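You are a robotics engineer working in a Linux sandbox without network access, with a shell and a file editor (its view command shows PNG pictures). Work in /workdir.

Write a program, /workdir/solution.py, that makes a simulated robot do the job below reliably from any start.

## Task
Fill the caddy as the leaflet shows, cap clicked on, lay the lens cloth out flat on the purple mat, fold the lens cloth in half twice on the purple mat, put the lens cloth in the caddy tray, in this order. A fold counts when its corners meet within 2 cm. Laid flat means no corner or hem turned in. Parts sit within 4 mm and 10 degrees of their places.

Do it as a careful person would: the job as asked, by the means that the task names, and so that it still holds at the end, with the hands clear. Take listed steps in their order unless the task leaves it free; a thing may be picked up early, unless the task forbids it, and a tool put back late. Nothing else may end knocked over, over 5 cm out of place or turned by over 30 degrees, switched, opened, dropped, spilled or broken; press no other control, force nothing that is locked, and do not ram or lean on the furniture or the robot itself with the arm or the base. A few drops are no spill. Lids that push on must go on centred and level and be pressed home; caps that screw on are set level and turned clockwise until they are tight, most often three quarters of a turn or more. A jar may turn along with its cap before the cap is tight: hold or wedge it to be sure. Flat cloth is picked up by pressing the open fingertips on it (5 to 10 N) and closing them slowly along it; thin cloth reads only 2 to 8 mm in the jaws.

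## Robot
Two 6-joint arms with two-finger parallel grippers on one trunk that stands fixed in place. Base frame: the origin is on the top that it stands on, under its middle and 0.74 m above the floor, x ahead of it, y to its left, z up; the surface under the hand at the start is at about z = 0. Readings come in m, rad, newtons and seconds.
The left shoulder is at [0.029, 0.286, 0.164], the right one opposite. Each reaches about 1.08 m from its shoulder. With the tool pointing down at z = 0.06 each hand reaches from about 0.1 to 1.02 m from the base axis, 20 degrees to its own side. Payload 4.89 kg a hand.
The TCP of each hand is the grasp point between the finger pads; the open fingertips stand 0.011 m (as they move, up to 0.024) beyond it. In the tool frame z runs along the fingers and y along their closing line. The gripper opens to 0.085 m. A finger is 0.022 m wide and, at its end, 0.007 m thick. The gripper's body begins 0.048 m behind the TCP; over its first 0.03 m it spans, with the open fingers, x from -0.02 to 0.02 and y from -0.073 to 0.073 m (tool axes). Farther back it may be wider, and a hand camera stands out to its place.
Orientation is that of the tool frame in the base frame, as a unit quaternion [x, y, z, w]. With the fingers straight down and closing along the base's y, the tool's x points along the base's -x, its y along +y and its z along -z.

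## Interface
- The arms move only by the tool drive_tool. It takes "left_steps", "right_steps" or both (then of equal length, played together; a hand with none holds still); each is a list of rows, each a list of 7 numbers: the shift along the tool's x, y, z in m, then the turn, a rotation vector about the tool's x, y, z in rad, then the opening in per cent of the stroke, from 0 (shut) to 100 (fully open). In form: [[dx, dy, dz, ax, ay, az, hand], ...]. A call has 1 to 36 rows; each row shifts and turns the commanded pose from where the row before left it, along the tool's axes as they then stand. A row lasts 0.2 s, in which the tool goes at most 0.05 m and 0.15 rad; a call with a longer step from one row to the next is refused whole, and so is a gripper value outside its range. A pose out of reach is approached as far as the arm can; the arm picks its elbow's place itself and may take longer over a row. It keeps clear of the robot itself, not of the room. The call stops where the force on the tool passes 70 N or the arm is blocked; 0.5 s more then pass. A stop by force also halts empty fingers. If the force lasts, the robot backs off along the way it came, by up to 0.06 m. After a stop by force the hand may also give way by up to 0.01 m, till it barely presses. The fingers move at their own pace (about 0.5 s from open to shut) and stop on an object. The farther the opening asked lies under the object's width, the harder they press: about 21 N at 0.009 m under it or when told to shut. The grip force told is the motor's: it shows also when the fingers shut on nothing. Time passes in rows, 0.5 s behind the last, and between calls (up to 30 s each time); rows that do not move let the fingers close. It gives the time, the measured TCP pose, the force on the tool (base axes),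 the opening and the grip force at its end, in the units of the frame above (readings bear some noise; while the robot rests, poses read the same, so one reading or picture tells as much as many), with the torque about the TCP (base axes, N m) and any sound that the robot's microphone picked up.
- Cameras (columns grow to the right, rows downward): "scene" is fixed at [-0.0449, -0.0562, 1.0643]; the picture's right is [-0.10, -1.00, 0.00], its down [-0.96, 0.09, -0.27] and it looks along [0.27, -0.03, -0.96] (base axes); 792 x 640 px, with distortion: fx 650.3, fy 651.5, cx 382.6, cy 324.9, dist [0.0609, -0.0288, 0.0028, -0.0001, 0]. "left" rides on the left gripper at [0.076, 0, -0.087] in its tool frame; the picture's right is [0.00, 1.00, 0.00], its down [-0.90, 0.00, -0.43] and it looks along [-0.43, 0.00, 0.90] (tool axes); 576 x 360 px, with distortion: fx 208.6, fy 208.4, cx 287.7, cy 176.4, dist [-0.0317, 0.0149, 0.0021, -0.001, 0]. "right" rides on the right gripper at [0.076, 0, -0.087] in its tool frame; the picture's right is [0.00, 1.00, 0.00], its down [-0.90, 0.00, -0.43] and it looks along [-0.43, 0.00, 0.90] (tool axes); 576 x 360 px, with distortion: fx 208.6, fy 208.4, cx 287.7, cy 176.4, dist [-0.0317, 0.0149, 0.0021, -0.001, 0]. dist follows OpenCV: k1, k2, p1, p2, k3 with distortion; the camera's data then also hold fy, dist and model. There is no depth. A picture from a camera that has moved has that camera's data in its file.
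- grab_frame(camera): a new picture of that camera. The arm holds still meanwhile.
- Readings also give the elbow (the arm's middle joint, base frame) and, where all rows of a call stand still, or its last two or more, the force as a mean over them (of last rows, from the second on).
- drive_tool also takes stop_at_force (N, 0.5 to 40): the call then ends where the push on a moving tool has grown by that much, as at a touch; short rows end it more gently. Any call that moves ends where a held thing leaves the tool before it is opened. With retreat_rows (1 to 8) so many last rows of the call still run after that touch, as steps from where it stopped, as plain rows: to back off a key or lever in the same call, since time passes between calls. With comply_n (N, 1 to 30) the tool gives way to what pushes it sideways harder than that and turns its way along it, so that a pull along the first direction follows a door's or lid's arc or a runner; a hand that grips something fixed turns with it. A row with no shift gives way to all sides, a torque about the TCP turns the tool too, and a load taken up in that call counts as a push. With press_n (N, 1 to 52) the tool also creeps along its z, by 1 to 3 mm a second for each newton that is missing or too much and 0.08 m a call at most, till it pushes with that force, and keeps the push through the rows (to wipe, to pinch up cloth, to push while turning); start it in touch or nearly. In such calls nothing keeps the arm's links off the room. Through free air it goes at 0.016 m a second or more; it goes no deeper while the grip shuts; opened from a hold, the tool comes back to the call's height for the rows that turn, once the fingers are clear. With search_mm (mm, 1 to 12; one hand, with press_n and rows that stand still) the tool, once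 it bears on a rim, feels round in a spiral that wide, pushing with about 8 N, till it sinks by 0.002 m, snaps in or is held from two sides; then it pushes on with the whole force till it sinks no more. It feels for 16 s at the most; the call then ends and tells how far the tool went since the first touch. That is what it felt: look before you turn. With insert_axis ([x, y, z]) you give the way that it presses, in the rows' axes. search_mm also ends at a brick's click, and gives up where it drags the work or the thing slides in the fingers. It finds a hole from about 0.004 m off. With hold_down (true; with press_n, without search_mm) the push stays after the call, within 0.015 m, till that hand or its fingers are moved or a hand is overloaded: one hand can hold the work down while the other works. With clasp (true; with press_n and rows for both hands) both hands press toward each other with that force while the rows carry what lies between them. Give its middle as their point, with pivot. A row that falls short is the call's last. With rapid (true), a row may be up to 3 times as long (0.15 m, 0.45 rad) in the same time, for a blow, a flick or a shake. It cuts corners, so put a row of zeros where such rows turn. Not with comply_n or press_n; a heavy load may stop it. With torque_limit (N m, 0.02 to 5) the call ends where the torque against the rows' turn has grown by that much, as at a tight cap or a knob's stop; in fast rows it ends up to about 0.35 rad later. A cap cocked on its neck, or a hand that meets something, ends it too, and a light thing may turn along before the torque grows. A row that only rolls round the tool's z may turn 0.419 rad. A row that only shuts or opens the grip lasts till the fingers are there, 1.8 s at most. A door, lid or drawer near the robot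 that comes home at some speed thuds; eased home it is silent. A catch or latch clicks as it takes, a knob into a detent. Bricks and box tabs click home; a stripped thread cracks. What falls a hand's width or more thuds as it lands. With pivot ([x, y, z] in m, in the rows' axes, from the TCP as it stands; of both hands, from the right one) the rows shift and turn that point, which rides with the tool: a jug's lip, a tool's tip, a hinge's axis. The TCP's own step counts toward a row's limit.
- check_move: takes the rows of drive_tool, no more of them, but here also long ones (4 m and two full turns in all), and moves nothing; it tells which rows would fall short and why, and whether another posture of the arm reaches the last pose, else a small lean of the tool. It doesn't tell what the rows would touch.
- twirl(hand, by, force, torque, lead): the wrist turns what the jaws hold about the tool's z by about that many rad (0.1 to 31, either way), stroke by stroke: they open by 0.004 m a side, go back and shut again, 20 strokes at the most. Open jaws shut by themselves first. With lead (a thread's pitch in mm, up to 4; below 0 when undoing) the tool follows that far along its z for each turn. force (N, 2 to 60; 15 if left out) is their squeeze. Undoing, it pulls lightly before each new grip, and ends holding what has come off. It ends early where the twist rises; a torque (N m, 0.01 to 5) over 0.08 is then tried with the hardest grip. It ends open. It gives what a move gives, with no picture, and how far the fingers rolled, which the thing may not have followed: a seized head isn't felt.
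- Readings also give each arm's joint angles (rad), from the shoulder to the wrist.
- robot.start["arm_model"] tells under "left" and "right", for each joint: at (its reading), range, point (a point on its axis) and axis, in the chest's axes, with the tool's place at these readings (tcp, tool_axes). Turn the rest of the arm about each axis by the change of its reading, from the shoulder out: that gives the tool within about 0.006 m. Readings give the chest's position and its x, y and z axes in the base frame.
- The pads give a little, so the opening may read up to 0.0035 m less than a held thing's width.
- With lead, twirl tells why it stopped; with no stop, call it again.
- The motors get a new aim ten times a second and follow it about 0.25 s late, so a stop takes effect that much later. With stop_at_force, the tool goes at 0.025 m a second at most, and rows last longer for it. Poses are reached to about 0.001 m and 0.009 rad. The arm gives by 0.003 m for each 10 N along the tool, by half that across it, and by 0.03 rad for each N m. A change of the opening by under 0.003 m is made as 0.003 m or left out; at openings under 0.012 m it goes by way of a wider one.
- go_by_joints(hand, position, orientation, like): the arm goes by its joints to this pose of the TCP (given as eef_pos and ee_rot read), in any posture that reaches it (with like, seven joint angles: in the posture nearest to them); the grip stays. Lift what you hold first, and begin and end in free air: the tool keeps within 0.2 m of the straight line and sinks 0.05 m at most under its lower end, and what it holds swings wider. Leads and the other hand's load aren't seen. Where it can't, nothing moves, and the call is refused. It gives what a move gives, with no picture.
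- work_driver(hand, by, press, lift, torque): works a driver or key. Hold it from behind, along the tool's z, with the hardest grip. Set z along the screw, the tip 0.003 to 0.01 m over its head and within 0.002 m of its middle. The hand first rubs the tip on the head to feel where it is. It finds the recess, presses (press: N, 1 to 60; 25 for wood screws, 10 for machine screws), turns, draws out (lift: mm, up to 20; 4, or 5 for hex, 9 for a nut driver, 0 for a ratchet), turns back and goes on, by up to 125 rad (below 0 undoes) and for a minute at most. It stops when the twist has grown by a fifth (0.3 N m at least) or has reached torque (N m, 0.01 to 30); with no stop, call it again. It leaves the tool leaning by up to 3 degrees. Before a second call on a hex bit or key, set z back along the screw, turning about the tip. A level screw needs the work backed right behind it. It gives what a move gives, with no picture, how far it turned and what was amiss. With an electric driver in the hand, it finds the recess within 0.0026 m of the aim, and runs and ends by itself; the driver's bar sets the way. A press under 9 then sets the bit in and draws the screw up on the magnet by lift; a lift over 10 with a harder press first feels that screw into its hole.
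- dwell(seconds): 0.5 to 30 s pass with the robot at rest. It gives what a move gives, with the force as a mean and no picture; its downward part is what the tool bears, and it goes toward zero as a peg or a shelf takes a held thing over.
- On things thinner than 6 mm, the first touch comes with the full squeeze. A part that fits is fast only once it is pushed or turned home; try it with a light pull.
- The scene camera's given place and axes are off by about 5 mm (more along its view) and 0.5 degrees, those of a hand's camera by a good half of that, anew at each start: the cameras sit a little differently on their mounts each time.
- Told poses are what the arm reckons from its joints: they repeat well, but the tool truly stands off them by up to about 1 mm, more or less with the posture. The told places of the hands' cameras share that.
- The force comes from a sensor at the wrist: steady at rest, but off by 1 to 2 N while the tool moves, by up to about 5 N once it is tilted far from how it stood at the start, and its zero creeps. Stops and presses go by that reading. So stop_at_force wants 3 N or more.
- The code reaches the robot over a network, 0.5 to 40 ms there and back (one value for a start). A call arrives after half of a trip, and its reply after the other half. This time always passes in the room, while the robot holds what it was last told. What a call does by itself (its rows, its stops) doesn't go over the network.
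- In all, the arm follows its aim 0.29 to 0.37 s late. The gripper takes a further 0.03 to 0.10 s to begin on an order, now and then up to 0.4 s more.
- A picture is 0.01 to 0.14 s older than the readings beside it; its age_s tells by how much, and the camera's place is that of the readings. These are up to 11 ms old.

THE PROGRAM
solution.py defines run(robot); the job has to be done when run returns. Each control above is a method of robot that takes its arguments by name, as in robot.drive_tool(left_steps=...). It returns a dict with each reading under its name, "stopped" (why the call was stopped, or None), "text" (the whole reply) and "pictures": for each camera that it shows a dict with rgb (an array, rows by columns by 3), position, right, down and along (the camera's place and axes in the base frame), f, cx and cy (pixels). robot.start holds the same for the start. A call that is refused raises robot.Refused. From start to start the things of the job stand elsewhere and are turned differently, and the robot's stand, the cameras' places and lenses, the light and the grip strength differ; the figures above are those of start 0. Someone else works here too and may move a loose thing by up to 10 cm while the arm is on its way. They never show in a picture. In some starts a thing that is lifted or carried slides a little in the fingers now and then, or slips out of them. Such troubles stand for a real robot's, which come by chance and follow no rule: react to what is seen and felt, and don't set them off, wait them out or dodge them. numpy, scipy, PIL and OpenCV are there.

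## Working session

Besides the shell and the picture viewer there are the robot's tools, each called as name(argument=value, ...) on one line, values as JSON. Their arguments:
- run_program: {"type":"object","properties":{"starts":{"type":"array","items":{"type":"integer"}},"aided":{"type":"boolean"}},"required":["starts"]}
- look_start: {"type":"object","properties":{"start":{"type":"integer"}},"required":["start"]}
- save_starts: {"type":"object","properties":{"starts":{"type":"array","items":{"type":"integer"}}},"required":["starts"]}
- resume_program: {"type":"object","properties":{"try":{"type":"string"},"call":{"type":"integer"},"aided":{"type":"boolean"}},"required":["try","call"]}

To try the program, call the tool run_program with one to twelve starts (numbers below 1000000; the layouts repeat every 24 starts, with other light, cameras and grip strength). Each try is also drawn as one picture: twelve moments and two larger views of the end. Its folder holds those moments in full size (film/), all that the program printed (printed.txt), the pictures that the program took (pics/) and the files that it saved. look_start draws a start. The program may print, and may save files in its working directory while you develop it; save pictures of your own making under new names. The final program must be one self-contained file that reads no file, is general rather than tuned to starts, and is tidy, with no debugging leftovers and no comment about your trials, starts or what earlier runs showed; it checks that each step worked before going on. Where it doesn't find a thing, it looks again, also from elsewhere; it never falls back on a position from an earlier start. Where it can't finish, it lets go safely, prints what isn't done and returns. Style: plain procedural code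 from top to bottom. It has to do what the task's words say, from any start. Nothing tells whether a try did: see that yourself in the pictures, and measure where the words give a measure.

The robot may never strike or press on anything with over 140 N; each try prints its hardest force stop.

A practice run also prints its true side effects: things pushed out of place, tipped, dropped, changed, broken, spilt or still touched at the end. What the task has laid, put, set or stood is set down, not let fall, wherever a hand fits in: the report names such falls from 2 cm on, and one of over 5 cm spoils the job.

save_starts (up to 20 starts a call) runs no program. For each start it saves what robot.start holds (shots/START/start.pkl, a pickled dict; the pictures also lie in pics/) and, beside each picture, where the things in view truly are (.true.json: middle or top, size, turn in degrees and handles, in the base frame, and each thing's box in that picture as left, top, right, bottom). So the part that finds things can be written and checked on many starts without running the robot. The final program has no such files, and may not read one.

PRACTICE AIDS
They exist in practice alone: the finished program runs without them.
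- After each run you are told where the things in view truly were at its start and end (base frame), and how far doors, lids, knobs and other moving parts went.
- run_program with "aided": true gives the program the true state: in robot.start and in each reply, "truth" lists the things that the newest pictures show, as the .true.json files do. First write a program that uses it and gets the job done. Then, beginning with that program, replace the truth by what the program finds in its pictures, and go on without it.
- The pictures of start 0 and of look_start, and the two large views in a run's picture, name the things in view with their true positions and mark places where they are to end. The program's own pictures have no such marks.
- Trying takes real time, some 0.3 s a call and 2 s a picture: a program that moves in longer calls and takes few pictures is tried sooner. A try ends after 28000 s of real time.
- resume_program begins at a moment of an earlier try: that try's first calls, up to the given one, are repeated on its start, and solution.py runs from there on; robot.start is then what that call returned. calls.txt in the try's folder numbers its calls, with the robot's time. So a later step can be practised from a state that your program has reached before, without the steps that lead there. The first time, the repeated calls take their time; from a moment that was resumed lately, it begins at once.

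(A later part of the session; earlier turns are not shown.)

```bash
cd /workdir && cat src/motion.py src/cam.py src/see.py
```

```text
from itertools import product

import cv2
import numpy as np
from scipy import ndimage
from scipy.optimize import least_squares
from scipy.spatial.transform import Rotation

HANDS = ("left", "right")
OTHER = {"left": "right", "right": "left"}
SIDE = {"left": 1.0, "right": -1.0}
STROKE = 0.085
ARM_OFFSET = 0.134      # the tool stands this far beside the plane of the arm
ROLL_RANGE = 2.98
DOWN = np.diag([-1.0, 1.0, -1.0])
UP = np.array([0.0, 0.0, 1.0])

S = {}                  # the robot, its last readings and what is known of the room


class Trouble(Exception):
    """A step could not be done."""


# ---------------------------------------------------------------- geometry

def unit(v):
    v = np.asarray(v, float)
    return v / max(np.linalg.norm(v), 1e-12)


def wrap(a):
    return (a + np.pi) % (2 * np.pi) - np.pi


def way(angle):
    return np.array([np.cos(angle), np.sin(angle)])


def angle_of(v):
    return float(np.arctan2(v[1], v[0]))


def across(v):
    return np.array([-v[1], v[0]])


def at(xy, z):
    return np.array([xy[0], xy[1], z], float)


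def dist(a, b):
    return float(np.linalg.norm(np.asarray(a, float) - np.asarray(b, float)))


def pose(p, heading, lean=(0.0, 0.0)):
    """A tool pose: place, the way the hand camera faces, and the way the fingers lean (rad)."""
    return np.array([p[0], p[1], p[2], heading, lean[0], lean[1]], float)


def axes_of(q):
    tilt = Rotation.from_rotvec([q[5], -q[4], 0.0])
    return (tilt * Rotation.from_rotvec([0.0, 0.0, q[3]])).as_matrix() @ DOWN


def arm_bearing(hand, p):
    d = np.asarray(p[:2]) - S["base"][hand]
    return angle_of(d) + SIDE[hand] * np.arcsin(min(1.0, ARM_OFFSET / np.linalg.norm(d)))


def unwound(hand, q):
    """The same pose, its heading within the half turn either side of the arm's bearing."""
    q = np.array(q, float)
    bearing = arm_bearing(hand, q[:3] - 0.242 * axes_of(q)[:, 2])
    q[3] = bearing + wrap(q[3] - bearing)
    return q


def roll_of(hand, q):
    return wrap(q[3] - arm_bearing(hand, q[:3] - 0.242 * axes_of(q)[:, 2]))


# ---------------------------------------------------------------- readings and moves

def note(reply):
    S["last"] = {**S.get("last", {}), **reply}
    S["snapped"] = S.get("snapped", False) or "snap" in reply["text"].partition("heard:")[2]
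    return reply


def tool_frame(hand):
    r = S["last"]
    return np.array(r[hand + "_eef_pos"]), Rotation.from_quat(r[hand + "_ee_rot"]).as_matrix()


def here(hand):
    p, m = tool_frame(hand)
    z = m[:, 2]
    lean = unit(z[:2]) * np.arccos(np.clip(-z[2], -1, 1))
    level = Rotation.from_rotvec([-lean[1], lean[0], 0.0]).as_matrix() @ m
    return unwound(hand, pose(p, angle_of(-level[:, 0]), lean))


def width(hand):
    return S["last"][hand + "_gripper_width"]


def force(hand):
    return np.array(S["last"][hand + "_force"], float)


def rows_between(hand, poses, openings):
    p, m = tool_frame(hand)
    rows = []
    for q, opening in zip(poses, openings):
        n = axes_of(q)
        turn = Rotation.from_matrix(m.T @ n).as_rotvec()
        grip = float(np.clip(100 * opening / STROKE, 0, 100))
        rows.append([float(v) for v in (*(m.T @ (q[:3] - p)), *turn, grip)])
        p, m = q[:3], n
    return rows


def leg_rows(a, b, step):
    turn = np.hypot(b[3] - a[3], dist(a[4:], b[4:]))
    return max(1, int(np.ceil(max(dist(a[:3], b[:3]) / step, turn / min(0.14, step * 6)))))


def drive(routes, step=0.045, grip=None, hold=0, **options):
    """Lead the hands along their lists of poses, leg by leg together, and then stand for some rows."""
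    tracks = {h: [here(h)] for h in routes}
    for leg in zip(*routes.values()):
        goals = {h: unwound(h, q) for h, q in zip(routes, leg)}
        n = max(leg_rows(tracks[h][-1], goals[h], step) for h in routes)
        for h in routes:
            tracks[h] += list(np.linspace(tracks[h][-1], goals[h], n + 1)[1:])
    tracks = {h: t[1:] + [t[-1]] * hold for h, t in tracks.items()}
    for h in routes:
        if grip is not None:
            S["grip"][h] = grip[h] if isinstance(grip, dict) else grip
    total = len(next(iter(tracks.values())))
    reply = None
    for i in range(0, total, 36):
        steps = {h + "_steps": rows_between(h, t[i:i + 36], [S["grip"][h]] * 36) for h, t in tracks.items()}
        reply = note(S["robot"].drive_tool(**steps, **options))
        if reply["stopped"]:
            break
    return reply


def go(hand, *poses, **options):
    return drive({hand: list(poses)}, **options)


def still(hands, openings, **options):
    """Rows that stand still while the fingers follow the openings."""
    steps = {}
    for h in hands:
        own = openings[h] if isinstance(openings, dict) else openings
        steps[h + "_steps"] = [[0.0] * 6 + [float(np.clip(100 * o / STROKE, 0, 100))] for o in own]
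        S["grip"][h] = own[-1]
    return note(S["robot"].drive_tool(**steps, **options))


def shifted(hand, d):
    q = here(hand)
    q[:3] += d
    return q


def at_height(q, z):
    q = np.array(q, float)
    q[2] = z
    return q


def shortfall(routes):
    """What the robot says against these routes, or an empty text."""
    steps = {}
    for h, poses in routes.items():
        track = [here(h)]
        for q in poses:
            track += list(np.linspace(track[-1], unwound(h, q), 1 + min(3, 36 // len(poses)))[1:])
        steps[h + "_steps"] = rows_between(h, track[1:], [S["grip"][h]] * 36)
    text = S["robot"].check_move(**steps)["text"]
    return text if "fall short" in text else ""


def begin(robot):
    S.clear()
    S["robot"] = robot
    note(robot.start)
    S["base"] = {h: np.array([0.06, 0.42 * SIDE[h]]) for h in HANDS}
    S["mount"] = {h: np.zeros(6) for h in HANDS}
    S["gain"], S["parts"], S["feet"], S["done"] = {}, {}, {}, []
    S["grip"] = {h: STROKE if width(h) > 0.08 else (0.0 if width(h) < 0.012 else width(h)) for h in HANDS}

def detour(hand, a, b):
    """Poses from a to b that pass in front of the pole and round the arm's own base."""
    a, b = unwound(hand, a), unwound(hand, b)
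    for middle, radius in ((S["base"][hand], 0.3), (np.zeros(2), 0.12)):
        run = b[:2] - a[:2]
        t = (middle - a[:2]) @ run / max(run @ run, 1e-9)
        if 0.1 < t < 0.9 and dist(a[:2] + t * run, middle) < radius - 0.01 and np.linalg.norm(run) > 0.1:
            bearings = [angle_of(q[:2] - middle) for q in (a, b)]
            via = (a + b) / 2
            via[:2] = middle + way(np.mean(bearings)) * max(radius + 0.04, np.mean([dist(q[:2], middle) for q in (a, b)]))
            via[3] += wrap((roll_of(hand, a) + roll_of(hand, b)) / 2 - roll_of(hand, via))
            return detour(hand, a, via) + detour(hand, via, b)
    return [b]


def route_to(hand, goal, height):
    """Up to the height, across, and down to the goal."""
    start = here(hand)
    first, last = at_height(start, max(start[2], height)), at_height(goal, max(goal[2], height))
    if dist(start[:2], goal[:2]) < 0.01:
        return [last, goal] if abs(wrap(start[3] - goal[3])) > 0.1 else [goal]
    return [first] * bool(first[2] > start[2] + 0.01) + detour(hand, first, last) + [goal] * bool(last[2] > goal[2])


def travel(hand, goal, height=0.15, **options):
    return go(hand, *route_to(hand, goal, height), **options)


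def park(hand):
    """Swing the arm out to its own side, as far as there is room, to leave the table to the other one."""
    goal = pose([-0.1, 0.92 * SIDE[hand], 0.42], 2.1 * SIDE[hand])
    if "mat" not in S or SIDE[hand] * (goal[1] - S["mat"][1]) > 1.05:
        goal = pose([0.48, 0.45 * SIDE[hand], 0.42], 0.2 * SIDE[hand])
    if dist(here(hand)[:3], goal[:3]) > 0.02:
        travel(hand, goal, 0.3, step=0.049)


def in_reach(hand, xy):
    base = S["base"][hand]
    run = np.asarray(xy[:2]) - base
    past_pole = np.clip(-base @ run / (run @ run), 0, 1)
    return (0.29 < np.linalg.norm(run) < 0.87 and dist(xy[:2], S["base"][OTHER[hand]]) > 0.15
            and np.linalg.norm(base + past_pole * run) > 0.045)



# ---------------------------------------------------------------- cameras

def lens(pic):
    k = np.array([[pic["f"], 0, pic["cx"]], [0, pic.get("fy", pic["f"]), pic["cy"]], [0, 0, 1.0]])
    return k, np.asarray(pic.get("dist", np.zeros(5)), float)


def camera_axes(pic):
    return np.array([pic["right"], pic["down"], pic["along"]], float)


def project(pic, points):
    """Pixels of points in the base frame; far outside the picture for what the camera cannot see."""
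    k, (k1, k2, p1, p2, k3) = lens(pic)
    c = (np.asarray(points, float) - pic["position"]) @ camera_axes(pic).T
    depth = np.maximum(c[..., 2], 1e-6)
    x, y = c[..., 0] / depth, c[..., 1] / depth
    r2 = np.minimum(x * x + y * y, 4.0)
    radial = 1 + r2 * (k1 + r2 * (k2 + r2 * k3))
    u = k[0, 0] * (x * radial + 2 * p1 * x * y + p2 * (r2 + 2 * x * x)) + k[0, 2]
    v = k[1, 1] * (y * radial + p1 * (r2 + 2 * y * y) + 2 * p2 * x * y) + k[1, 2]
    return np.where((r2 < 4.0)[..., None], np.stack([u, v], -1), -1e4)


def rays(pic, pixels):
    k, d = lens(pic)
    pixels = np.asarray(pixels, float).reshape(-1, 1, 2)
    n = cv2.undistortPoints(pixels, k, d).reshape(-1, 2) if len(pixels) else np.zeros((0, 2))
    return np.c_[n, np.ones(len(n))] @ camera_axes(pic)


def on_level(pic, pixels, z):
    r = rays(pic, pixels)
    return (pic["position"] + r * ((z - pic["position"][2]) / r[:, 2:3]))[:, :2]


def sample(image, pixels, outside=0.0):
    uv = np.asarray(pixels, np.float32)
    return cv2.remap(image, uv[..., 0], uv[..., 1], cv2.INTER_LINEAR, borderValue=(outside,) * 4)


def plan_grid(middle, half, cell):
    xs = np.arange(-half[0], half[0], cell) + middle[0]
    ys = np.arange(-half[1], half[1], cell) + middle[1]
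    return np.stack(np.meshgrid(xs, ys, indexing="ij"), -1)


def from_above(pic, image, grid, z):
    """The image as it falls on the level z, at the places of the grid."""
    return sample(image, project(pic, np.dstack([grid, np.full(grid.shape[:2], z)])))

def remounted(pic, mount):
    """The picture with its camera's place and axes corrected by a shift and a turn in the camera's axes."""
    axes = camera_axes(pic)
    right, down, along = Rotation.from_rotvec(mount[3:]).as_matrix().T @ axes
    return {**pic, "position": np.asarray(pic["position"]) + mount[:3] @ axes,
            "right": right, "down": down, "along": along}


def in_sight(pixels):
    """Which pixels of a hand camera lie in the picture and beside the open fingers."""
    u, v = np.abs(pixels[..., 0] - 288), pixels[..., 1]
    limit = np.where(u < 50, 280, 194 + 0.5 * np.maximum(0, u - 100))
    return (u < 284) & (v > 3) & (v < limit)


# ---------------------------------------------------------------- colours

def channels(pic, blur=0.8):
    return cv2.split(cv2.GaussianBlur(pic["rgb"] * pic.get("gain", np.ones(3, np.float32)), (0, 0), blur) + 4)


def grey_gain(pic):
    """The gain of each channel that makes the bare table grey."""
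    c = pic["rgb"][:200].reshape(-1, 3).astype(np.float32) + 1
    pale = (c.max(1) < 1.5 * c.min(1)) & (c[:, 1] > 0.97 * np.sqrt(c[:, 0] * c[:, 2])) & (c[:, 1] > 70)
    return np.median(c[pale, 1:2] / c[pale], axis=0) if pale.any() else np.ones(3, np.float32)


def purple(pic):
    r, g, b = channels(pic)
    return ((g < 0.9 * np.sqrt(r * b)) & (b > 1.05 * r) & (r > 0.88 * g) & (g > 35)).astype(np.float32)


def teal(pic):
    r, g, b = channels(pic)
    return ((r < 0.75 * g) & (b > 0.9 * g) & (b < 1.3 * g) & (g > 30)).astype(np.float32)


def yellow(pic):
    r, g, b = channels(pic)
    return ((b < 0.48 * np.minimum(r, 1.15 * g)) & (g > 35) & (g > 0.76 * r)).astype(np.float32)


def green(pic):
    r, g, b = channels(pic, 0.6)
    return np.clip((g / np.maximum(r, b) - 1.06) / 0.2, 0, 1) * (g > 30)


def blue(pic):
    r, g, b = channels(pic, 0.6)
    return np.clip((b / r - 1.16) / 0.4, 0, 1) * (g > r + 0.12 * (b - r)) * (g < r + 0.65 * (b - r)) * (b > 30)


def largest(mask):
    labels, count = ndimage.label(mask)
    return labels == 1 + np.argmax(np.bincount(labels.ravel())[1:]) if count else mask


def outline_of(mask, grid):
    contours = cv2.findContours(mask.astype(np.uint8), cv2.RETR_EXTERNAL, cv2.CHAIN_APPROX_NONE)[0]
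    c = max(contours, key=len)[:, 0]
    return grid[c[:, 1], c[:, 0]]


# ---------------------------------------------------------------- fitting edges

def placed(place, points):
    """Points given in a thing's own axes, in the base frame; place is x, y and turn."""
    u = way(place[2])
    points = np.asarray(points, float)
    return place[:2] + points[..., :1] * u + points[..., 1:2] * across(u)


def box_edge(middle, size, margin, gap):
    """Points on a rectangle's sides, with their outward normals."""
    points, normals = [], []
    for axis in (0, 1):
        run = np.arange(margin - size[1 - axis] / 2, size[1 - axis] / 2 - margin + 1e-9, gap)
        for sign in (-1, 1):
            n = np.eye(2)[axis] * sign
            points.append(middle + n * size[axis] / 2 + run[:, None] * np.eye(2)[1 - axis])
            normals.append(np.tile(n, (len(run), 1)))
    return np.vstack(points), np.vstack(normals)


def ring_edge(middle, diameter):
    normals = way(np.linspace(0, 2 * np.pi, 24, endpoint=False)).T
    return middle + normals * diameter / 2, normals


def edge_pixels(pic, image, points, normals, z, reach):
    """Where the image falls most steeply along each normal, and whether that is a clear edge."""
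    steps = np.linspace(-reach, reach, 41)
    line = points[:, None] + steps[:, None] * normals[:, None]
    level = np.broadcast_to(np.reshape(z, (-1, 1)), line.shape[:2])
    pixels = project(pic, np.dstack([line, level]))
    fall = -ndimage.gaussian_filter1d(sample(image, pixels), 1.5, axis=1, order=1, mode="nearest")
    peak = fall.max(1)
    weight = np.maximum(fall - 0.6 * peak[:, None], 0) * (np.abs(np.arange(41) - fall.argmax(1)[:, None]) < 8)
    offset = (weight @ steps) / np.maximum(weight.sum(1), 1e-9)
    seen = in_sight(pixels).all(1)
    clear = seen & (np.abs(offset) < 0.8 * reach) & (peak > 0.3 * np.percentile(np.append(peak[seen], 0), 75))
    return project(pic, np.c_[points + offset[:, None] * normals, level[:, 0]]), clear


def edge_misses(pic, pixels, points, normals, z):
    """How far, in pixels, the seen edge lies from the model's."""
    r = rays(pic, pixels)
    depth = (z - pic["position"][2]) / r[:, 2]
    hits = pic["position"][:2] + r[:, :2] * depth[:, None]
    return ((hits - points) * normals).sum(1) * pic["f"] / depth
```

```bash
cd /workdir && cat src/room.py src/find.py
```

```text
# ---------------------------------------------------------------- the mat and the caddy

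MAT_TOP = 0.002


def mat_edge(mat):
    """The mat's border; mat is x, y, turn, length and width."""
    points, normals = box_edge(np.zeros(2), np.ones(2), 0.06, 0.04)
    return placed(mat[:3], points * mat[3:5]), placed(mat[:3] * [0, 0, 1], normals)


def rough_box(pic, mask, z):
    """Middle, turn and sides of the rectangle round the largest patch of a colour, or None."""
    grid = plan_grid((0.35, -0.2), (0.4, 0.7), 0.004)
    patch = largest(ndimage.binary_opening(from_above(pic, mask, grid, z) > 0.5, iterations=2))
    if patch.sum() * 0.004 ** 2 < 0.01:
        return None
    middle, size, turn = cv2.minAreaRect(outline_of(patch, grid).astype(np.float32))
    quarters = int(np.round(turn / 90))
    return np.array([*middle, np.radians(turn - 90 * quarters), *(size[::-1] if quarters % 2 else size)])


def calibrate(views, mat):
    """Fit the mat and the mounts of both hand cameras to the mat's border in all the views."""
    def parts(x):
        return x[:5], dict(zip(HANDS, x[5:].reshape(2, 6)))

    def misses(x):
        mat, mounts = parts(x)
        points, normals = mat_edge(mat)
        out = [edge_misses(remounted(pic, mounts[hand]), pixels[ok], points[ok], normals[ok], z[ok]) / 0.4
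               for (hand, pic), (pixels, ok, z) in zip(views, found)]
        return np.concatenate(out + [x[5:] / np.tile([0.004] * 3 + [0.006] * 3, 2)])

    x = np.concatenate([mat, S["mount"]["left"], S["mount"]["right"]])
    for reach in (0.02, 0.009, 0.006):
        mat, mounts = parts(x)
        points, normals = mat_edge(mat)
        found = []
        for hand, raw in views:
            pic = remounted(raw, mounts[hand])
            r, g, b = channels(pic, 0.6)
            z = np.where(((pic["position"][:2] - points) * normals).sum(1) > 0, 0.0, MAT_TOP)
            found.append((*edge_pixels(pic, 0.35 * r + 0.65 * b - 1.1 * g, points, normals, z, reach), z))
        fit = least_squares(misses, x, loss="cauchy", x_scale=0.001)
        x = fit.x
    S["mat"], S["mount"] = parts(x)
    return float(np.median(np.abs(fit.fun)) * 0.4)


CADDY_SIZE = np.array([0.252, 0.196])
CADDY_TOP = 0.02
TRAY = np.array([-0.028, 0.0])
TRAY_SIDE = 0.182
SEATS = {"brush": np.array([0.094, -0.002]), "tube": np.array([0.094, -0.075]), "bottle": np.array([0.094, 0.075])}


def fit_place(pic, place, edges, reaches):
    """Move a flat model till its edges lie on the picture's; gives the place and the share of edges that fit.

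    Each edge is an image that falls outward across it, points, normals, and its heights
    where it faces the camera and where it faces away."""
    for reach in reaches:
        found = []
        for image, points, normals, facing_z, away_z in edges:
            outward = placed(place * [0, 0, 1], normals)
            z = np.where(((pic["position"][:2] - placed(place, points)) * outward).sum(1) > 0, facing_z, away_z)
            pixels, ok = edge_pixels(pic, image, placed(place, points), outward, z, reach)
            found.append((pixels[ok], points[ok], outward[ok], z[ok]))
        pixels, points, outward, z = (np.concatenate(part) for part in zip(*found))
        if len(z) < 12:
            return place, 0.0
        start = place

        def misses(x):
            return np.append(edge_misses(pic, pixels, placed(x, points), outward, z), (x - start) * [20, 20, 2])

        place = least_squares(misses, start, loss="cauchy", f_scale=0.5, x_scale=0.001).x
    return place, float(np.mean(np.abs(misses(place)[:-3]) < 1.2))


def fit_caddy(pic, place):
    """The caddy's place from its border, its tray and the rims of its empty holes."""
    r, g, b = channels(pic, 0.6)
    border = [(g - r, *box_edge(np.zeros(2), CADDY_SIZE, 0.015, 0.008), 0.0, CADDY_TOP)]
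    place = fit_place(pic, place, border, (0.016, 0.008, 0.005))[0]
    rims = {"tube": ring_edge(SEATS["tube"], 0.0232), "bottle": ring_edge(SEATS["bottle"], 0.0314),
            "brush": box_edge(SEATS["brush"], np.array([0.016, 0.104]), 0.004, 0.004),
            "tray": box_edge(TRAY, np.full(2, TRAY_SIDE), 0.008, 0.006)}
    inner = [(-np.log(g), *rim, CADDY_TOP, CADDY_TOP) for name, rim in rims.items() if name not in S["done"]]
    return fit_place(pic, place, border + inner, (0.0035, 0.0025))


def find_caddy(pic):
    """Note the caddy's place if the picture shows all of it."""
    box = rough_box(pic, teal(pic), CADDY_TOP / 2)
    if box is None or np.any(np.abs(box[3:] - CADDY_SIZE) > 0.025):
        return False
    S["caddy"] = fit_caddy(pic, box[:3])[0]
    return True


def raw_picture(hand):
    pic = S["robot"].grab_frame(camera=hand)["pictures"][hand]
    if hand not in S["gain"]:
        S["gain"][hand] = grey_gain(pic)
    return {**pic, "gain": S["gain"][hand]}


def look(hand):
    return remounted(raw_picture(hand), S["mount"][hand])


def on_mat(dx, dy):
    return placed(S["mat"][:3], [dx, dy])


def find_mat():
    """Find the mat and the caddy, and calibrate both hand cameras on the mat."""
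    park("left")
    for x, y in ((0.36, -0.12), (0.4, -0.4), (0.36, 0.15), (0.46, -0.2)):
        travel("right", pose([x, y, 0.4], 0.0), 0.3)
        first = raw_picture("right")
        mat = rough_box(first, purple(first), MAT_TOP)
        if mat is not None and min(mat[3:]) > 0.3:
            break
    else:
        raise Trouble("the purple mat was not found")
    S["mat"] = mat
    views = [("right", first)]
    for dx, dy, z, heading in ((0.0, -0.02, 0.28, -1.57), (0.12, -0.12, 0.12, 0.0), (0.12, 0.14, 0.12, 1.57), (0.0, 0.0, 0.28, 1.57)):
        travel("right", pose([*on_mat(dx, dy), z], heading), 0.12)
        views.append(("right", raw_picture("right")))
    if calibrate(views, mat) > 0.5:
        raise Trouble("the mat's border does not fit the pictures")
    S["views"] = views
    if not any(find_caddy(remounted(raw, S["mount"]["right"])) for _, raw in views):
        search_caddy()


def search_caddy():
    for dx, dy in ((0.0, -0.25), (0.05, -0.15), (0.05, -0.35)):
        travel("right", pose([*on_mat(dx, dy), 0.36], 0.0), 0.2)
        if find_caddy(look("right")):
            return
    raise Trouble("the caddy was not found")
# ---------------------------------------------------------------- finding the parts

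# radius, height, and for the upright parts their coloured bands (colour, from z, to z)
PARTS = {
    "brush": {"radius": 0.0065, "height": 0.013, "grasp": 0.027},
    "tube": {"radius": 0.011, "height": 0.072, "grasp": 0.066, "bands": [(green, 0.005, 0.021), (green, 0.053, 0.063)]},
    "bottle": {"radius": 0.015, "height": 0.099, "grasp": 0.07, "bands": [(blue, 0.051, 0.063)]},
    "cap": {"radius": 0.011, "height": 0.025, "grasp": 0.028, "bands": [(blue, 0.002, 0.025)]},
}


def upright_sightings(pic, name, foot=0.0):
    """Places where a patch of the picture has the colour and the size of the part's band."""
    radius, found = PARTS[name]["radius"], []
    for colour, low, high in PARTS[name]["bands"]:
        weight = colour(pic)
        labels, count = ndimage.label(weight > 0)
        patches = np.arange(1, count + 1)
        areas = ndimage.sum(weight, labels, patches)
        middles = np.reshape(ndimage.center_of_mass(weight, labels, patches), (-1, 2))[:, ::-1]
        keep = (areas > 6) & in_sight(middles)
        for area, ray in zip(areas[keep], rays(pic, middles[keep])):
            if ray[2] > -0.2:
                continue
            depth = (foot + (low + high) / 2 - pic["position"][2]) / ray[2]
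            slant = unit(ray)
            face = 2 * radius * (high - low) * np.linalg.norm(slant[:2])
            xy = pic["position"][:2] + ray[:2] * depth
            if high < PARTS[name]["height"]:
                xy += 0.95 * radius * unit(ray[:2])
            else:
                face -= np.pi * radius ** 2 * slant[2]
            size = area / (face * (pic["f"] / depth) ** 2 * np.linalg.norm(ray))
            if 0.4 < size < 1.7:
                found.append(np.array([*xy, size]))
    return found


def brush_sightings(pic, middle, half, foot=0.0):
    """Places and turns of a dark bar with a tan tip."""
    cell = 0.002
    grid = plan_grid(middle, half, cell)
    pixels = project(pic, np.dstack([grid, np.full(grid.shape[:2], foot + 0.008)]))
    r, g, b = (sample(c, pixels, 1.0) for c in channels(pic, 0.6))
    seen = in_sight(pixels)
    bright = ndimage.maximum_filter(cv2.blur(np.maximum(g, b), (3, 3)), 15)
    dark = seen * np.clip((0.62 - np.maximum.reduce([r, g, b]) / bright) / 0.15, 0, 1)
    tan = seen * np.clip((r / b - 1.25) / 0.3, 0, 1) * (r > 1.15 * g)
    cells = np.argwhere((cv2.blur(dark, (3, 3)) > 0.7) & (ndimage.maximum_filter(tan, 45) > 0.5))
    turns = np.radians(np.arange(0, 360, 6))

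    def mean_of(image, alongs, acrosses):
        spots = np.array([[placed(np.array([0, 0, turn]), [s, t]) for s in alongs for t in acrosses] for turn in turns])
        index = cells[:, None, None] + np.round(spots / cell).astype(int) + 32
        return np.pad(image, 32)[index[..., 0], index[..., 1]].mean(-1)

    handle, tip = np.linspace(-0.047, 0.019, 7), (0.036, 0.041, 0.046)
    score = (0.7 * (mean_of(dark, handle, (-0.003, 0.003)) - mean_of(dark, handle[::2], (-0.017, 0.017)) / 2
                    - mean_of(dark, (-0.058, 0.028), (0.0,)) / 2)
             + 0.3 * (mean_of(tan, tip, (-0.003, 0.003)) - mean_of(tan, tip, (-0.015, 0.015)) / 2))
    found = []
    for i in sorted(np.flatnonzero(score.max(1) > 0.86), key=lambda i: -score[i].max()):
        if all(dist(grid[tuple(cells[i])], other[:2]) > 0.04 for other in found):
            found.append(np.array([*grid[tuple(cells[i])], turns[score[i].argmax()], score[i].max()]))
    return found


def fit_brush(pic, place, foot=0.0):
    """The brush's place from the edges of its dark handle."""
    points, normals = box_edge(np.array([-0.014, 0.0]), np.array([0.072, 0.013]), 0.003, 0.002)
    ferrule = normals[:, 0] > 0.5
    edge = (-channels(pic, 0.6)[1], points, normals, foot + np.where(ferrule, 0.013, 0.002), foot + np.where(ferrule, 0.013, 0.011))
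    return fit_place(pic, place, [edge], (0.005, 0.003))


def sightings(pic, name, middle, half, foot=0.0):
    if name == "brush":
        return brush_sightings(pic, middle, half, foot)
    return [s for s in upright_sightings(pic, name, foot) if np.all(np.abs(s[:2] - middle) < half)]


def sight_near(pic, name, xy, within, foot=0.0):
    """The part's place in the picture, if it is within that distance of xy."""
    seen = [s for s in sightings(pic, name, xy, (within + 0.07,) * 2, foot) if dist(s[:2], xy) < within]
    if not seen:
        return None
    nearest = min(seen, key=lambda s: dist(s[:2], xy))
    if name == "brush":
        place, share = fit_brush(pic, nearest[:3], foot)
        return place if share > 0.5 else None
    return np.array([*np.mean([s[:2] for s in seen if dist(s[:2], nearest[:2]) < 0.006], axis=0), 0.0])


def agreed_place(name, views):
    """The place at which the most views show the part, if at least two do."""
    best, place = 1.0, None
    for guess in (s for view in views for s in view):
        alike = [min(view, key=lambda s: dist(s[:2], guess[:2])) for view in views if view]
        alike = [s for s in alike if dist(s[:2], guess[:2]) < 0.009]
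        support = sum(min(s[-1], 1.0) for s in alike)
        if len(alike) > 1 and support > best:
            best, place = support, np.array([*np.mean([s[:2] for s in alike], axis=0), guess[2] * (name == "brush")])
    return place


def cloth_cells(pic, z=0.015, cell=0.003):
    """Places in plan that the picture shows covered by the cloth."""
    grid = plan_grid((0.25, -0.1), (0.5, 0.65), cell)
    return grid[largest(from_above(pic, yellow(pic), grid, z) > 0.5)]


def survey_stands():
    """Poses to look from: first across the table beside the mat, then down on the cloth, then from the other sides."""
    for dx, dy, heading in ((0.17, 0.04, 1.57), (0.02, 0.04, 1.57), (-0.12, 0.1, 1.75)):
        yield pose([*on_mat(dx, dy), 0.25], heading, 0.4 * way(heading))
    if len(S["cloth"]):
        middle = S["cloth"].mean(0)
        for heading, shift in ((2.6, (0.05, 0.0)), (1.6, (0.07, 0.03)), (2.0, (0.09, -0.02))):
            yield pose([*(middle + shift), 0.2], heading)
    for dx, dy, heading in ((0.1, 0.18, 1.0), (0.1, 0.3, -1.57), (-0.1, 0.3, -1.57), (0.05, 0.0, 0.0), (0.0, -0.05, -1.57)):
        yield pose([*on_mat(dx, dy), 0.25], heading, 0.3 * way(heading))


def survey(names):
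    """Look over the table, from more places if need be, till the parts are found; gives those that are not."""
    park("left")
    views, missing, S["cloth"] = {name: [] for name in names}, list(names), []
    for count, stand in enumerate(survey_stands()):
        if count >= 3 and shortfall({"right": route_to("right", stand, 0.2)}):
            continue
        travel("right", stand, 0.2, grip=STROKE)
        pic = look("right")
        if count == 2:
            S["cloth"] = cloth_cells(pic)
        for name in missing:
            views[name].append([s for s in sightings(pic, name, on_mat(-0.05, 0.0), (0.38, 0.46))
                                if all(dist(s[:2], seat_of(done)[:2]) > 0.04 for done in S["done"])])
        if count >= 2:
            found = {name: agreed_place(name, views[name]) for name in missing}
            S["parts"].update({name: place for name, place in found.items() if place is not None})
            missing = [name for name, place in found.items() if place is None]
            if not missing:
                break
    return missing
```

```bash
cd /workdir && cat src/parts.py; cat /tmp/t10.py; cat dev.py
```

```text
# ---------------------------------------------------------------- filling the caddy

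CARRY = 0.19            # a carried part passes over all the others at this height
FLOORS = {"brush": 0.0155, "tube": 0.004, "bottle": 0.004, "cap": 0.0815}


def jaw_opening(name):
    return 2 * PARTS[name]["radius"] + 0.013


def hand_clearance(q, opening, name=None):
    """The least gap in plan between the hand at this pose and the parts other than the named one."""
    half = opening / 2
    # each block of the hand: height of its underside over the TCP, reach back and ahead, half width
    blocks = [(-0.024, -0.012, 0.012, half + 0.012), (0.008, -0.02, 0.02, half + 0.034),
              (0.04, -0.04, 0.04, half + 0.036), (0.068, -0.1, 0.04, 0.04)]
    gap = 0.015
    for other, place in S["parts"].items():
        if other == name:
            continue
        spine = placed(place, [[s, 0.0] for s in (np.linspace(-0.045, 0.045, 7) if other == "brush" else [0.0])])
        s, t = (spine - q[:2]) @ way(q[3]), np.abs((spine - q[:2]) @ across(way(q[3])))
        for under, back, ahead, side in blocks:
            if q[2] + under < PARTS[other]["height"] + 0.003:
                out = np.c_[np.maximum(back - s, s - ahead), t - side]
                apart = np.linalg.norm(np.maximum(out, 0), axis=1) + np.minimum(out.max(1), 0)
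                gap = min(gap, apart.min() - PARTS[other]["radius"])
    return gap


def cloth_under_fingers(q, name):
    """The share of the fingers' landing places that the cloth covers."""
    if q[2] > 0.06 or not len(S["cloth"]):
        return 0.0
    s, t = (S["cloth"] - q[:2]) @ way(q[3]), (S["cloth"] - q[:2]) @ across(way(q[3]))
    return np.sum((np.abs(s) < 0.013) & (np.abs(t) < jaw_opening(name) / 2 + 0.01)) * 0.003 ** 2 / (0.026 * 0.034)


def grasp_pose(name, place, heading, along=0.0):
    return pose([*placed(place, [along, 0.0]), PARTS[name]["grasp"]], heading)


def viewing_pose(name, grasp):
    back = {"brush": 0.0, "cap": -0.02}.get(name, 0.03)
    return pose([*(grasp[:2] - back * way(grasp[3])), 0.14], grasp[3])


def choose_grasp(hand, name):
    """The heading and the point along the part with the most room, among those that the arm can take."""
    place = S["parts"][name]
    if name == "brush":
        options = [(place[2] + turn, along) for turn in (0.0, np.pi) for along in (-0.01, 0.005, -0.025)]
    else:
        options = [(heading, 0.0) for heading in np.radians(np.arange(0, 360, 15))]

    def merit(option):
        q = grasp_pose(name, place, *option)
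        return (hand_clearance(q, jaw_opening(name), name) - 0.03 * cloth_under_fingers(q, name)
                - 0.001 * abs(roll_of(hand, q)) - 0.1 * abs(option[1] + 0.01))

    for option in sorted(options, key=merit, reverse=True):
        q = grasp_pose(name, place, *option)
        if abs(roll_of(hand, q)) < ROLL_RANGE - 0.1 and not shortfall(
                {hand: route_to(hand, viewing_pose(name, q), 0.14) + [at_height(q, 0.14), q, at_height(q, CARRY)]}):
            return option
    return None


def holds(hand, name):
    return abs(width(hand) - 2 * PARTS[name]["radius"]) < 0.004


def hover_over(hand, name):
    """Come over the part and follow it if it has been moved; gives the grasp pose, or None."""
    park(OTHER[hand])
    option = None
    for _ in range(5):
        old, option = S["parts"][name], option or choose_grasp(hand, name)
        if option is None:
            return None
        travel(hand, viewing_pose(name, grasp_pose(name, old, *option)), 0.14, grip=STROKE)
        pic = look(hand)
        place = sight_near(pic, name, old[:2], 0.13, S["feet"].get(name, 0.0))
        debug_part(name, old, place)
        if place is None:
            del S["parts"][name]
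            return None
        S["parts"][name], S["cloth"] = place, cloth_cells(pic)
        q = grasp_pose(name, place, option[0] + place[2] - old[2], option[1])
        if dist(place[:2], old[:2]) > 0.008 or abs(wrap(place[2] - old[2])) > 0.15:
            option = None
        elif cloth_under_fingers(q, name) < 0.1 or (better := choose_grasp(hand, name)) in (option, None):
            return q
        else:
            option = better
    return q if option else None


def take(hand, name):
    """Pick the part up; gives how it sits in the hand (ahead, slid down, turn), or None."""
    q = hover_over(hand, name)
    if q is None:
        return None
    foot = S["feet"].pop(name, 0.0)
    q[2] += foot
    log("clearance %.3f cloth %.2f" % (hand_clearance(q, jaw_opening(name), name), cloth_under_fingers(q, name)))
    go(hand, at_height(q, 0.14), at_height(q, q[2] + 0.015), grip=jaw_opening(name))
    go(hand, q, step=0.01)
    still([hand], [0.0, 0.0])
    say("shut")
    if holds(hand, name):
        place = None if name == "brush" else sight_near(look(hand), name, S["parts"][name][:2], 0.02, foot)
        place = S["parts"][name] if place is None else place
        debug_part(name, S["parts"][name], place)
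        q = here(hand)
        go(hand, at_height(q, q[2] + 0.025), at_height(q, CARRY))
        if holds(hand, name):
            return np.array([(place[:2] - q[:2]) @ way(q[3]), 0.0, np.pi * np.round((place[2] - q[3]) / np.pi)])
    let_go(hand, name)
    return None


def let_go(hand, name):
    still([hand], [jaw_opening(name)] * 2)
    go(hand, shifted(hand, [0, 0, 0.02]), at_height(here(hand), max(0.15, here(hand)[2] + 0.04)))


def pose_for(name, held, place, foot):
    """The hand's pose that puts the part that it holds at this place."""
    heading = place[2] - held[2] * (name == "brush")
    return pose([*(place[:2] - held[0] * way(heading)), foot + PARTS[name]["grasp"] + held[1]], heading)


def slide_in_hand(pic, hand, name, held):
    """How far an upright part has slid down in the fingers since it was taken."""
    q = here(hand)
    axis = q[:2] + held[0] * way(q[3])
    best, slide = 0.004, 0.0
    for drop in np.arange(0.0, 0.02, 0.002) if name != "brush" else []:
        place = sight_near(pic, name, axis, 0.015, q[2] - PARTS[name]["grasp"] - drop)
        if place is not None and dist(place[:2], axis) < best:
            best, slide = dist(place[:2], axis), drop
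    return slide


def set_aside(hand, name, held):
    """Stand the held part on the mat, where both hands reach it."""
    spots = [on_mat(dx, dy) for dy in (0.1, 0.0) for dx in (0.03, 0.12, -0.06)]
    spot = next(s for s in spots if all(dist(s, p[:2]) > 0.08 for n, p in S["parts"].items() if n != name))
    place = np.array([*spot, -np.pi / 2 * SIDE[hand] + held[2] * (name == "brush")])
    q = pose_for(name, held, place, MAT_TOP)
    travel(hand, at_height(q, q[2] + 0.02), CARRY)
    go(hand, at_height(q, q[2] - 0.003), step=0.004, stop_at_force=3.0)
    let_go(hand, name)
    S["parts"][name] = place * [1, 1, name == "brush"]


def seat_of(name):
    turn = S["caddy"][2] - np.pi / 2 * (name == "brush")
    return np.array([*placed(S["caddy"], SEATS["bottle" if name == "cap" else name]), turn])


def view_caddy(turn=0.0):
    """A picture of the row of seats from in front of it, with the caddy's place brought up to date."""
    for _ in range(3):
        travel("right", pose([*placed(S["caddy"], [0.13, 0.036 * np.sin(turn)]), 0.15], S["caddy"][2] + turn), CARRY)
        pic = look("right")
        place, share = fit_caddy(pic, S["caddy"])
        log("caddy", np.round(place, 4), "%.2f" % share)
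        if share > 0.6:
            S["caddy"] = place
            return pic
        search_caddy()
    raise Trouble("the caddy's seats were not found")


def put_in(name, held):
    """Bring the held part over its seat and lower it in; tells whether it went down all the way."""
    pic = view_caddy(-np.pi / 2 - held[2] if name == "brush" else 0.0)
    held[1] = slide_in_hand(pic, "right", name, held)
    log("slide", held)
    rim = FLOORS["bottle"] + PARTS["bottle"]["height"] if name == "cap" else CADDY_TOP
    q = pose_for(name, held, seat_of(name), FLOORS[name])
    sunk = q[2] + {"brush": 0.003, "cap": 0.016}.get(name, 0.007)
    for _ in range(2):
        travel("right", pose_for(name, held, seat_of(name), rim + 0.014), 0.15)
        if not holds("right", name):
            return False
        say("down", go("right", at_height(q, q[2] - 0.004), step=0.004, stop_at_force=4.0))
        if name == "cap" and here("right")[2] < sunk:
            still(["right"], [0.0] * 4, press_n=14)
        elif here("right")[2] > sunk:
            touched = here("right")[2]
            say("search", still(["right"], [0.0] * 3, press_n=8, search_mm=4))
            if here("right")[2] < touched - 0.012:
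                return True
        if here("right")[2] < sunk:
            return True
    return False


def sits_well(name):
    pic = view_caddy()
    seat = seat_of(name)
    place = sight_near(pic, name, seat[:2], 0.03, FLOORS[name])
    log("sits", name, None if place is None else np.round(1000 * (place - seat)[:2], 1))
    if place is None:
        return False
    S["parts"][name], S["feet"][name] = place, FLOORS[name]
    if name == "brush":
        return dist(place[:2], seat[:2]) < 0.003 and abs(wrap(place[2] - seat[2])) < 0.05
    return dist(place[:2], seat[:2]) < 0.007


def press_cap():
    """Press the cap home with the shut fingertips; tells whether it was heard to snap."""
    top = pose([*seat_of("cap")[:2], FLOORS["cap"] + PARTS["cap"]["height"] + 0.024], S["caddy"][2])
    travel("right", at_height(top, top[2] + 0.02), 0.16, grip=0.0)
    still(["right"], [0.0])
    go("right", at_height(top, top[2] + 0.003), step=0.01)
    for push in (25, 38, 50):
        say("press", still(["right"], [0.0] * 7, press_n=push))
        if S["snapped"]:
            break
    go("right", at_height(top, 0.17))
    return S["snapped"]


def fill_caddy():
    survey(list(PARTS))
    say("surveyed")
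    for name in PARTS:
        for attempt in range(6):
            if name not in S["parts"] and survey([name]):
                raise Trouble(f"the {name} was not found")
            hand = "right" if in_reach("right", S["parts"][name]) else "left"
            held = take(hand, name)
            S["snapped"] = False
            if held is None:
                continue
            if hand == "right" and put_in(name, held):
                let_go(hand, name)
                S["done"].append(name)
                if name == "cap":
                    press_cap()
                if sits_well(name):
                    break
                S["done"].remove(name)
            elif holds(hand, name):
                set_aside(hand, name, held)
        else:
            raise Trouble(f"the {name} could not be put in its place")
exec(open('dev.py').read())
exec(open('src/cloth.py').read())
exec(open('seq.py').read().split("if __name__")[0])
def blunt(line,c):
    out=[]
    for k in range(4):
        i=np.argmin(np.linalg.norm(line-c[k],axis=1)); L=[]
        for s in (1,-1):
            P=line[(i+s*np.arange(9,26))%len(line)]; m=P.mean(0); u=np.linalg.svd(P-m)[2][0]; L.append((m,u))
        t=np.linalg.solve(np.array([L[0][1],-L[1][1]]).T,L[1][0]-L[0][0]); x=L[0][0]+t[0]*L[0][1]
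        out.append(np.linalg.norm(line-x,axis=1).min())
    return out
rows=[]
for d in runs(sys.argv[1]):
    S['mat']=pickle.load(open(sorted(glob.glob(d+'/state_*.pkl'))[-1],'rb'))['mat']
    for a,k,n,p,t in views(d):
        c=tr(t,'lens cloth'); line=cloth_outline(p)
        if line is None or area_of(line)<0.955*FLAT_AREA: continue
        K=np.array(c['own_corners']); cs=corners_of(line)
        K=K[[np.argmin(np.linalg.norm(K[:,:2]-x,axis=1)) for x in cs]]
        tl=max((0.275*(2**.5 if j==i+2 else 1)-dist(K[i,:2],K[j,:2])) for i in range(4) for j in range(i+1,4))
        o=[-1000*cv2.pointPolygonTest(line.astype(np.float32),(float(x),float(y)),True) for x,y,z in K]
        hull=cv2.contourArea(cv2.convexHull(line.astype(np.float32)))
        rows.append((1000*tl,c['lies_open'],area_of(line)/FLAT_AREA,1000*max(lacks_of(cs).values()),1000*max(blunt(line,cs)),min(o),1000*K[:,2].max(),1000*c['top_z'],int(d.split('start')[-1]),k))
for r in sorted(rows): print('true lack %4.1f open %.2f | area %.3f lack %4.1f blunt %4.1f | out %3.0f cz %2.0f top %2.0f  %d #%d'%r)
import pickle,glob,sys,os,json
for _f in ('motion','cam','see','room','find'): exec(open(f'src/{_f}.py').read())
def load(d,tag):
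    return pickle.load(open(sorted(glob.glob(f'{d}/v*{tag}*.pkl'))[0],'rb'))
def tr(t,name):
    for x in t or []:
        if x['name']==name: return x
def runs(p): return sorted(glob.glob(f'runs/{p}_*'),key=lambda f:int(f.split('start')[-1].split('_')[0]))
def show(ims,cols,name='view/a.png'):
    ims=list(ims); H=max(i.shape[0] for i in ims); W=max(i.shape[1] for i in ims)
    out=[]
    for i in ims:
        if i.ndim==2: i=np.dstack([i]*3)
        c=np.zeros((H,W,3),np.uint8); c[:i.shape[0],:i.shape[1]]=np.clip(i,0,255); out.append(c)
    while len(out)%cols: out.append(np.zeros((H,W,3),np.uint8))
    cv2.imwrite(name,np.vstack([np.hstack(out[i:i+cols]) for i in range(0,len(out),cols)])[:,:,::-1])
NM={'brush':'dust brush','tube':'swab tube','bottle':'mist bottle','cap':'mist bottle cap'}
def pics(d,tag=''):
    for f in sorted(glob.glob(f'{d}/v*{tag}*.pkl')):
        p,t,r=pickle.load(open(f,'rb'))
        yield os.path.basename(f)[1:-4],(remounted(p,p['mount']) if p.get('mount') is not None else p),t,r
```

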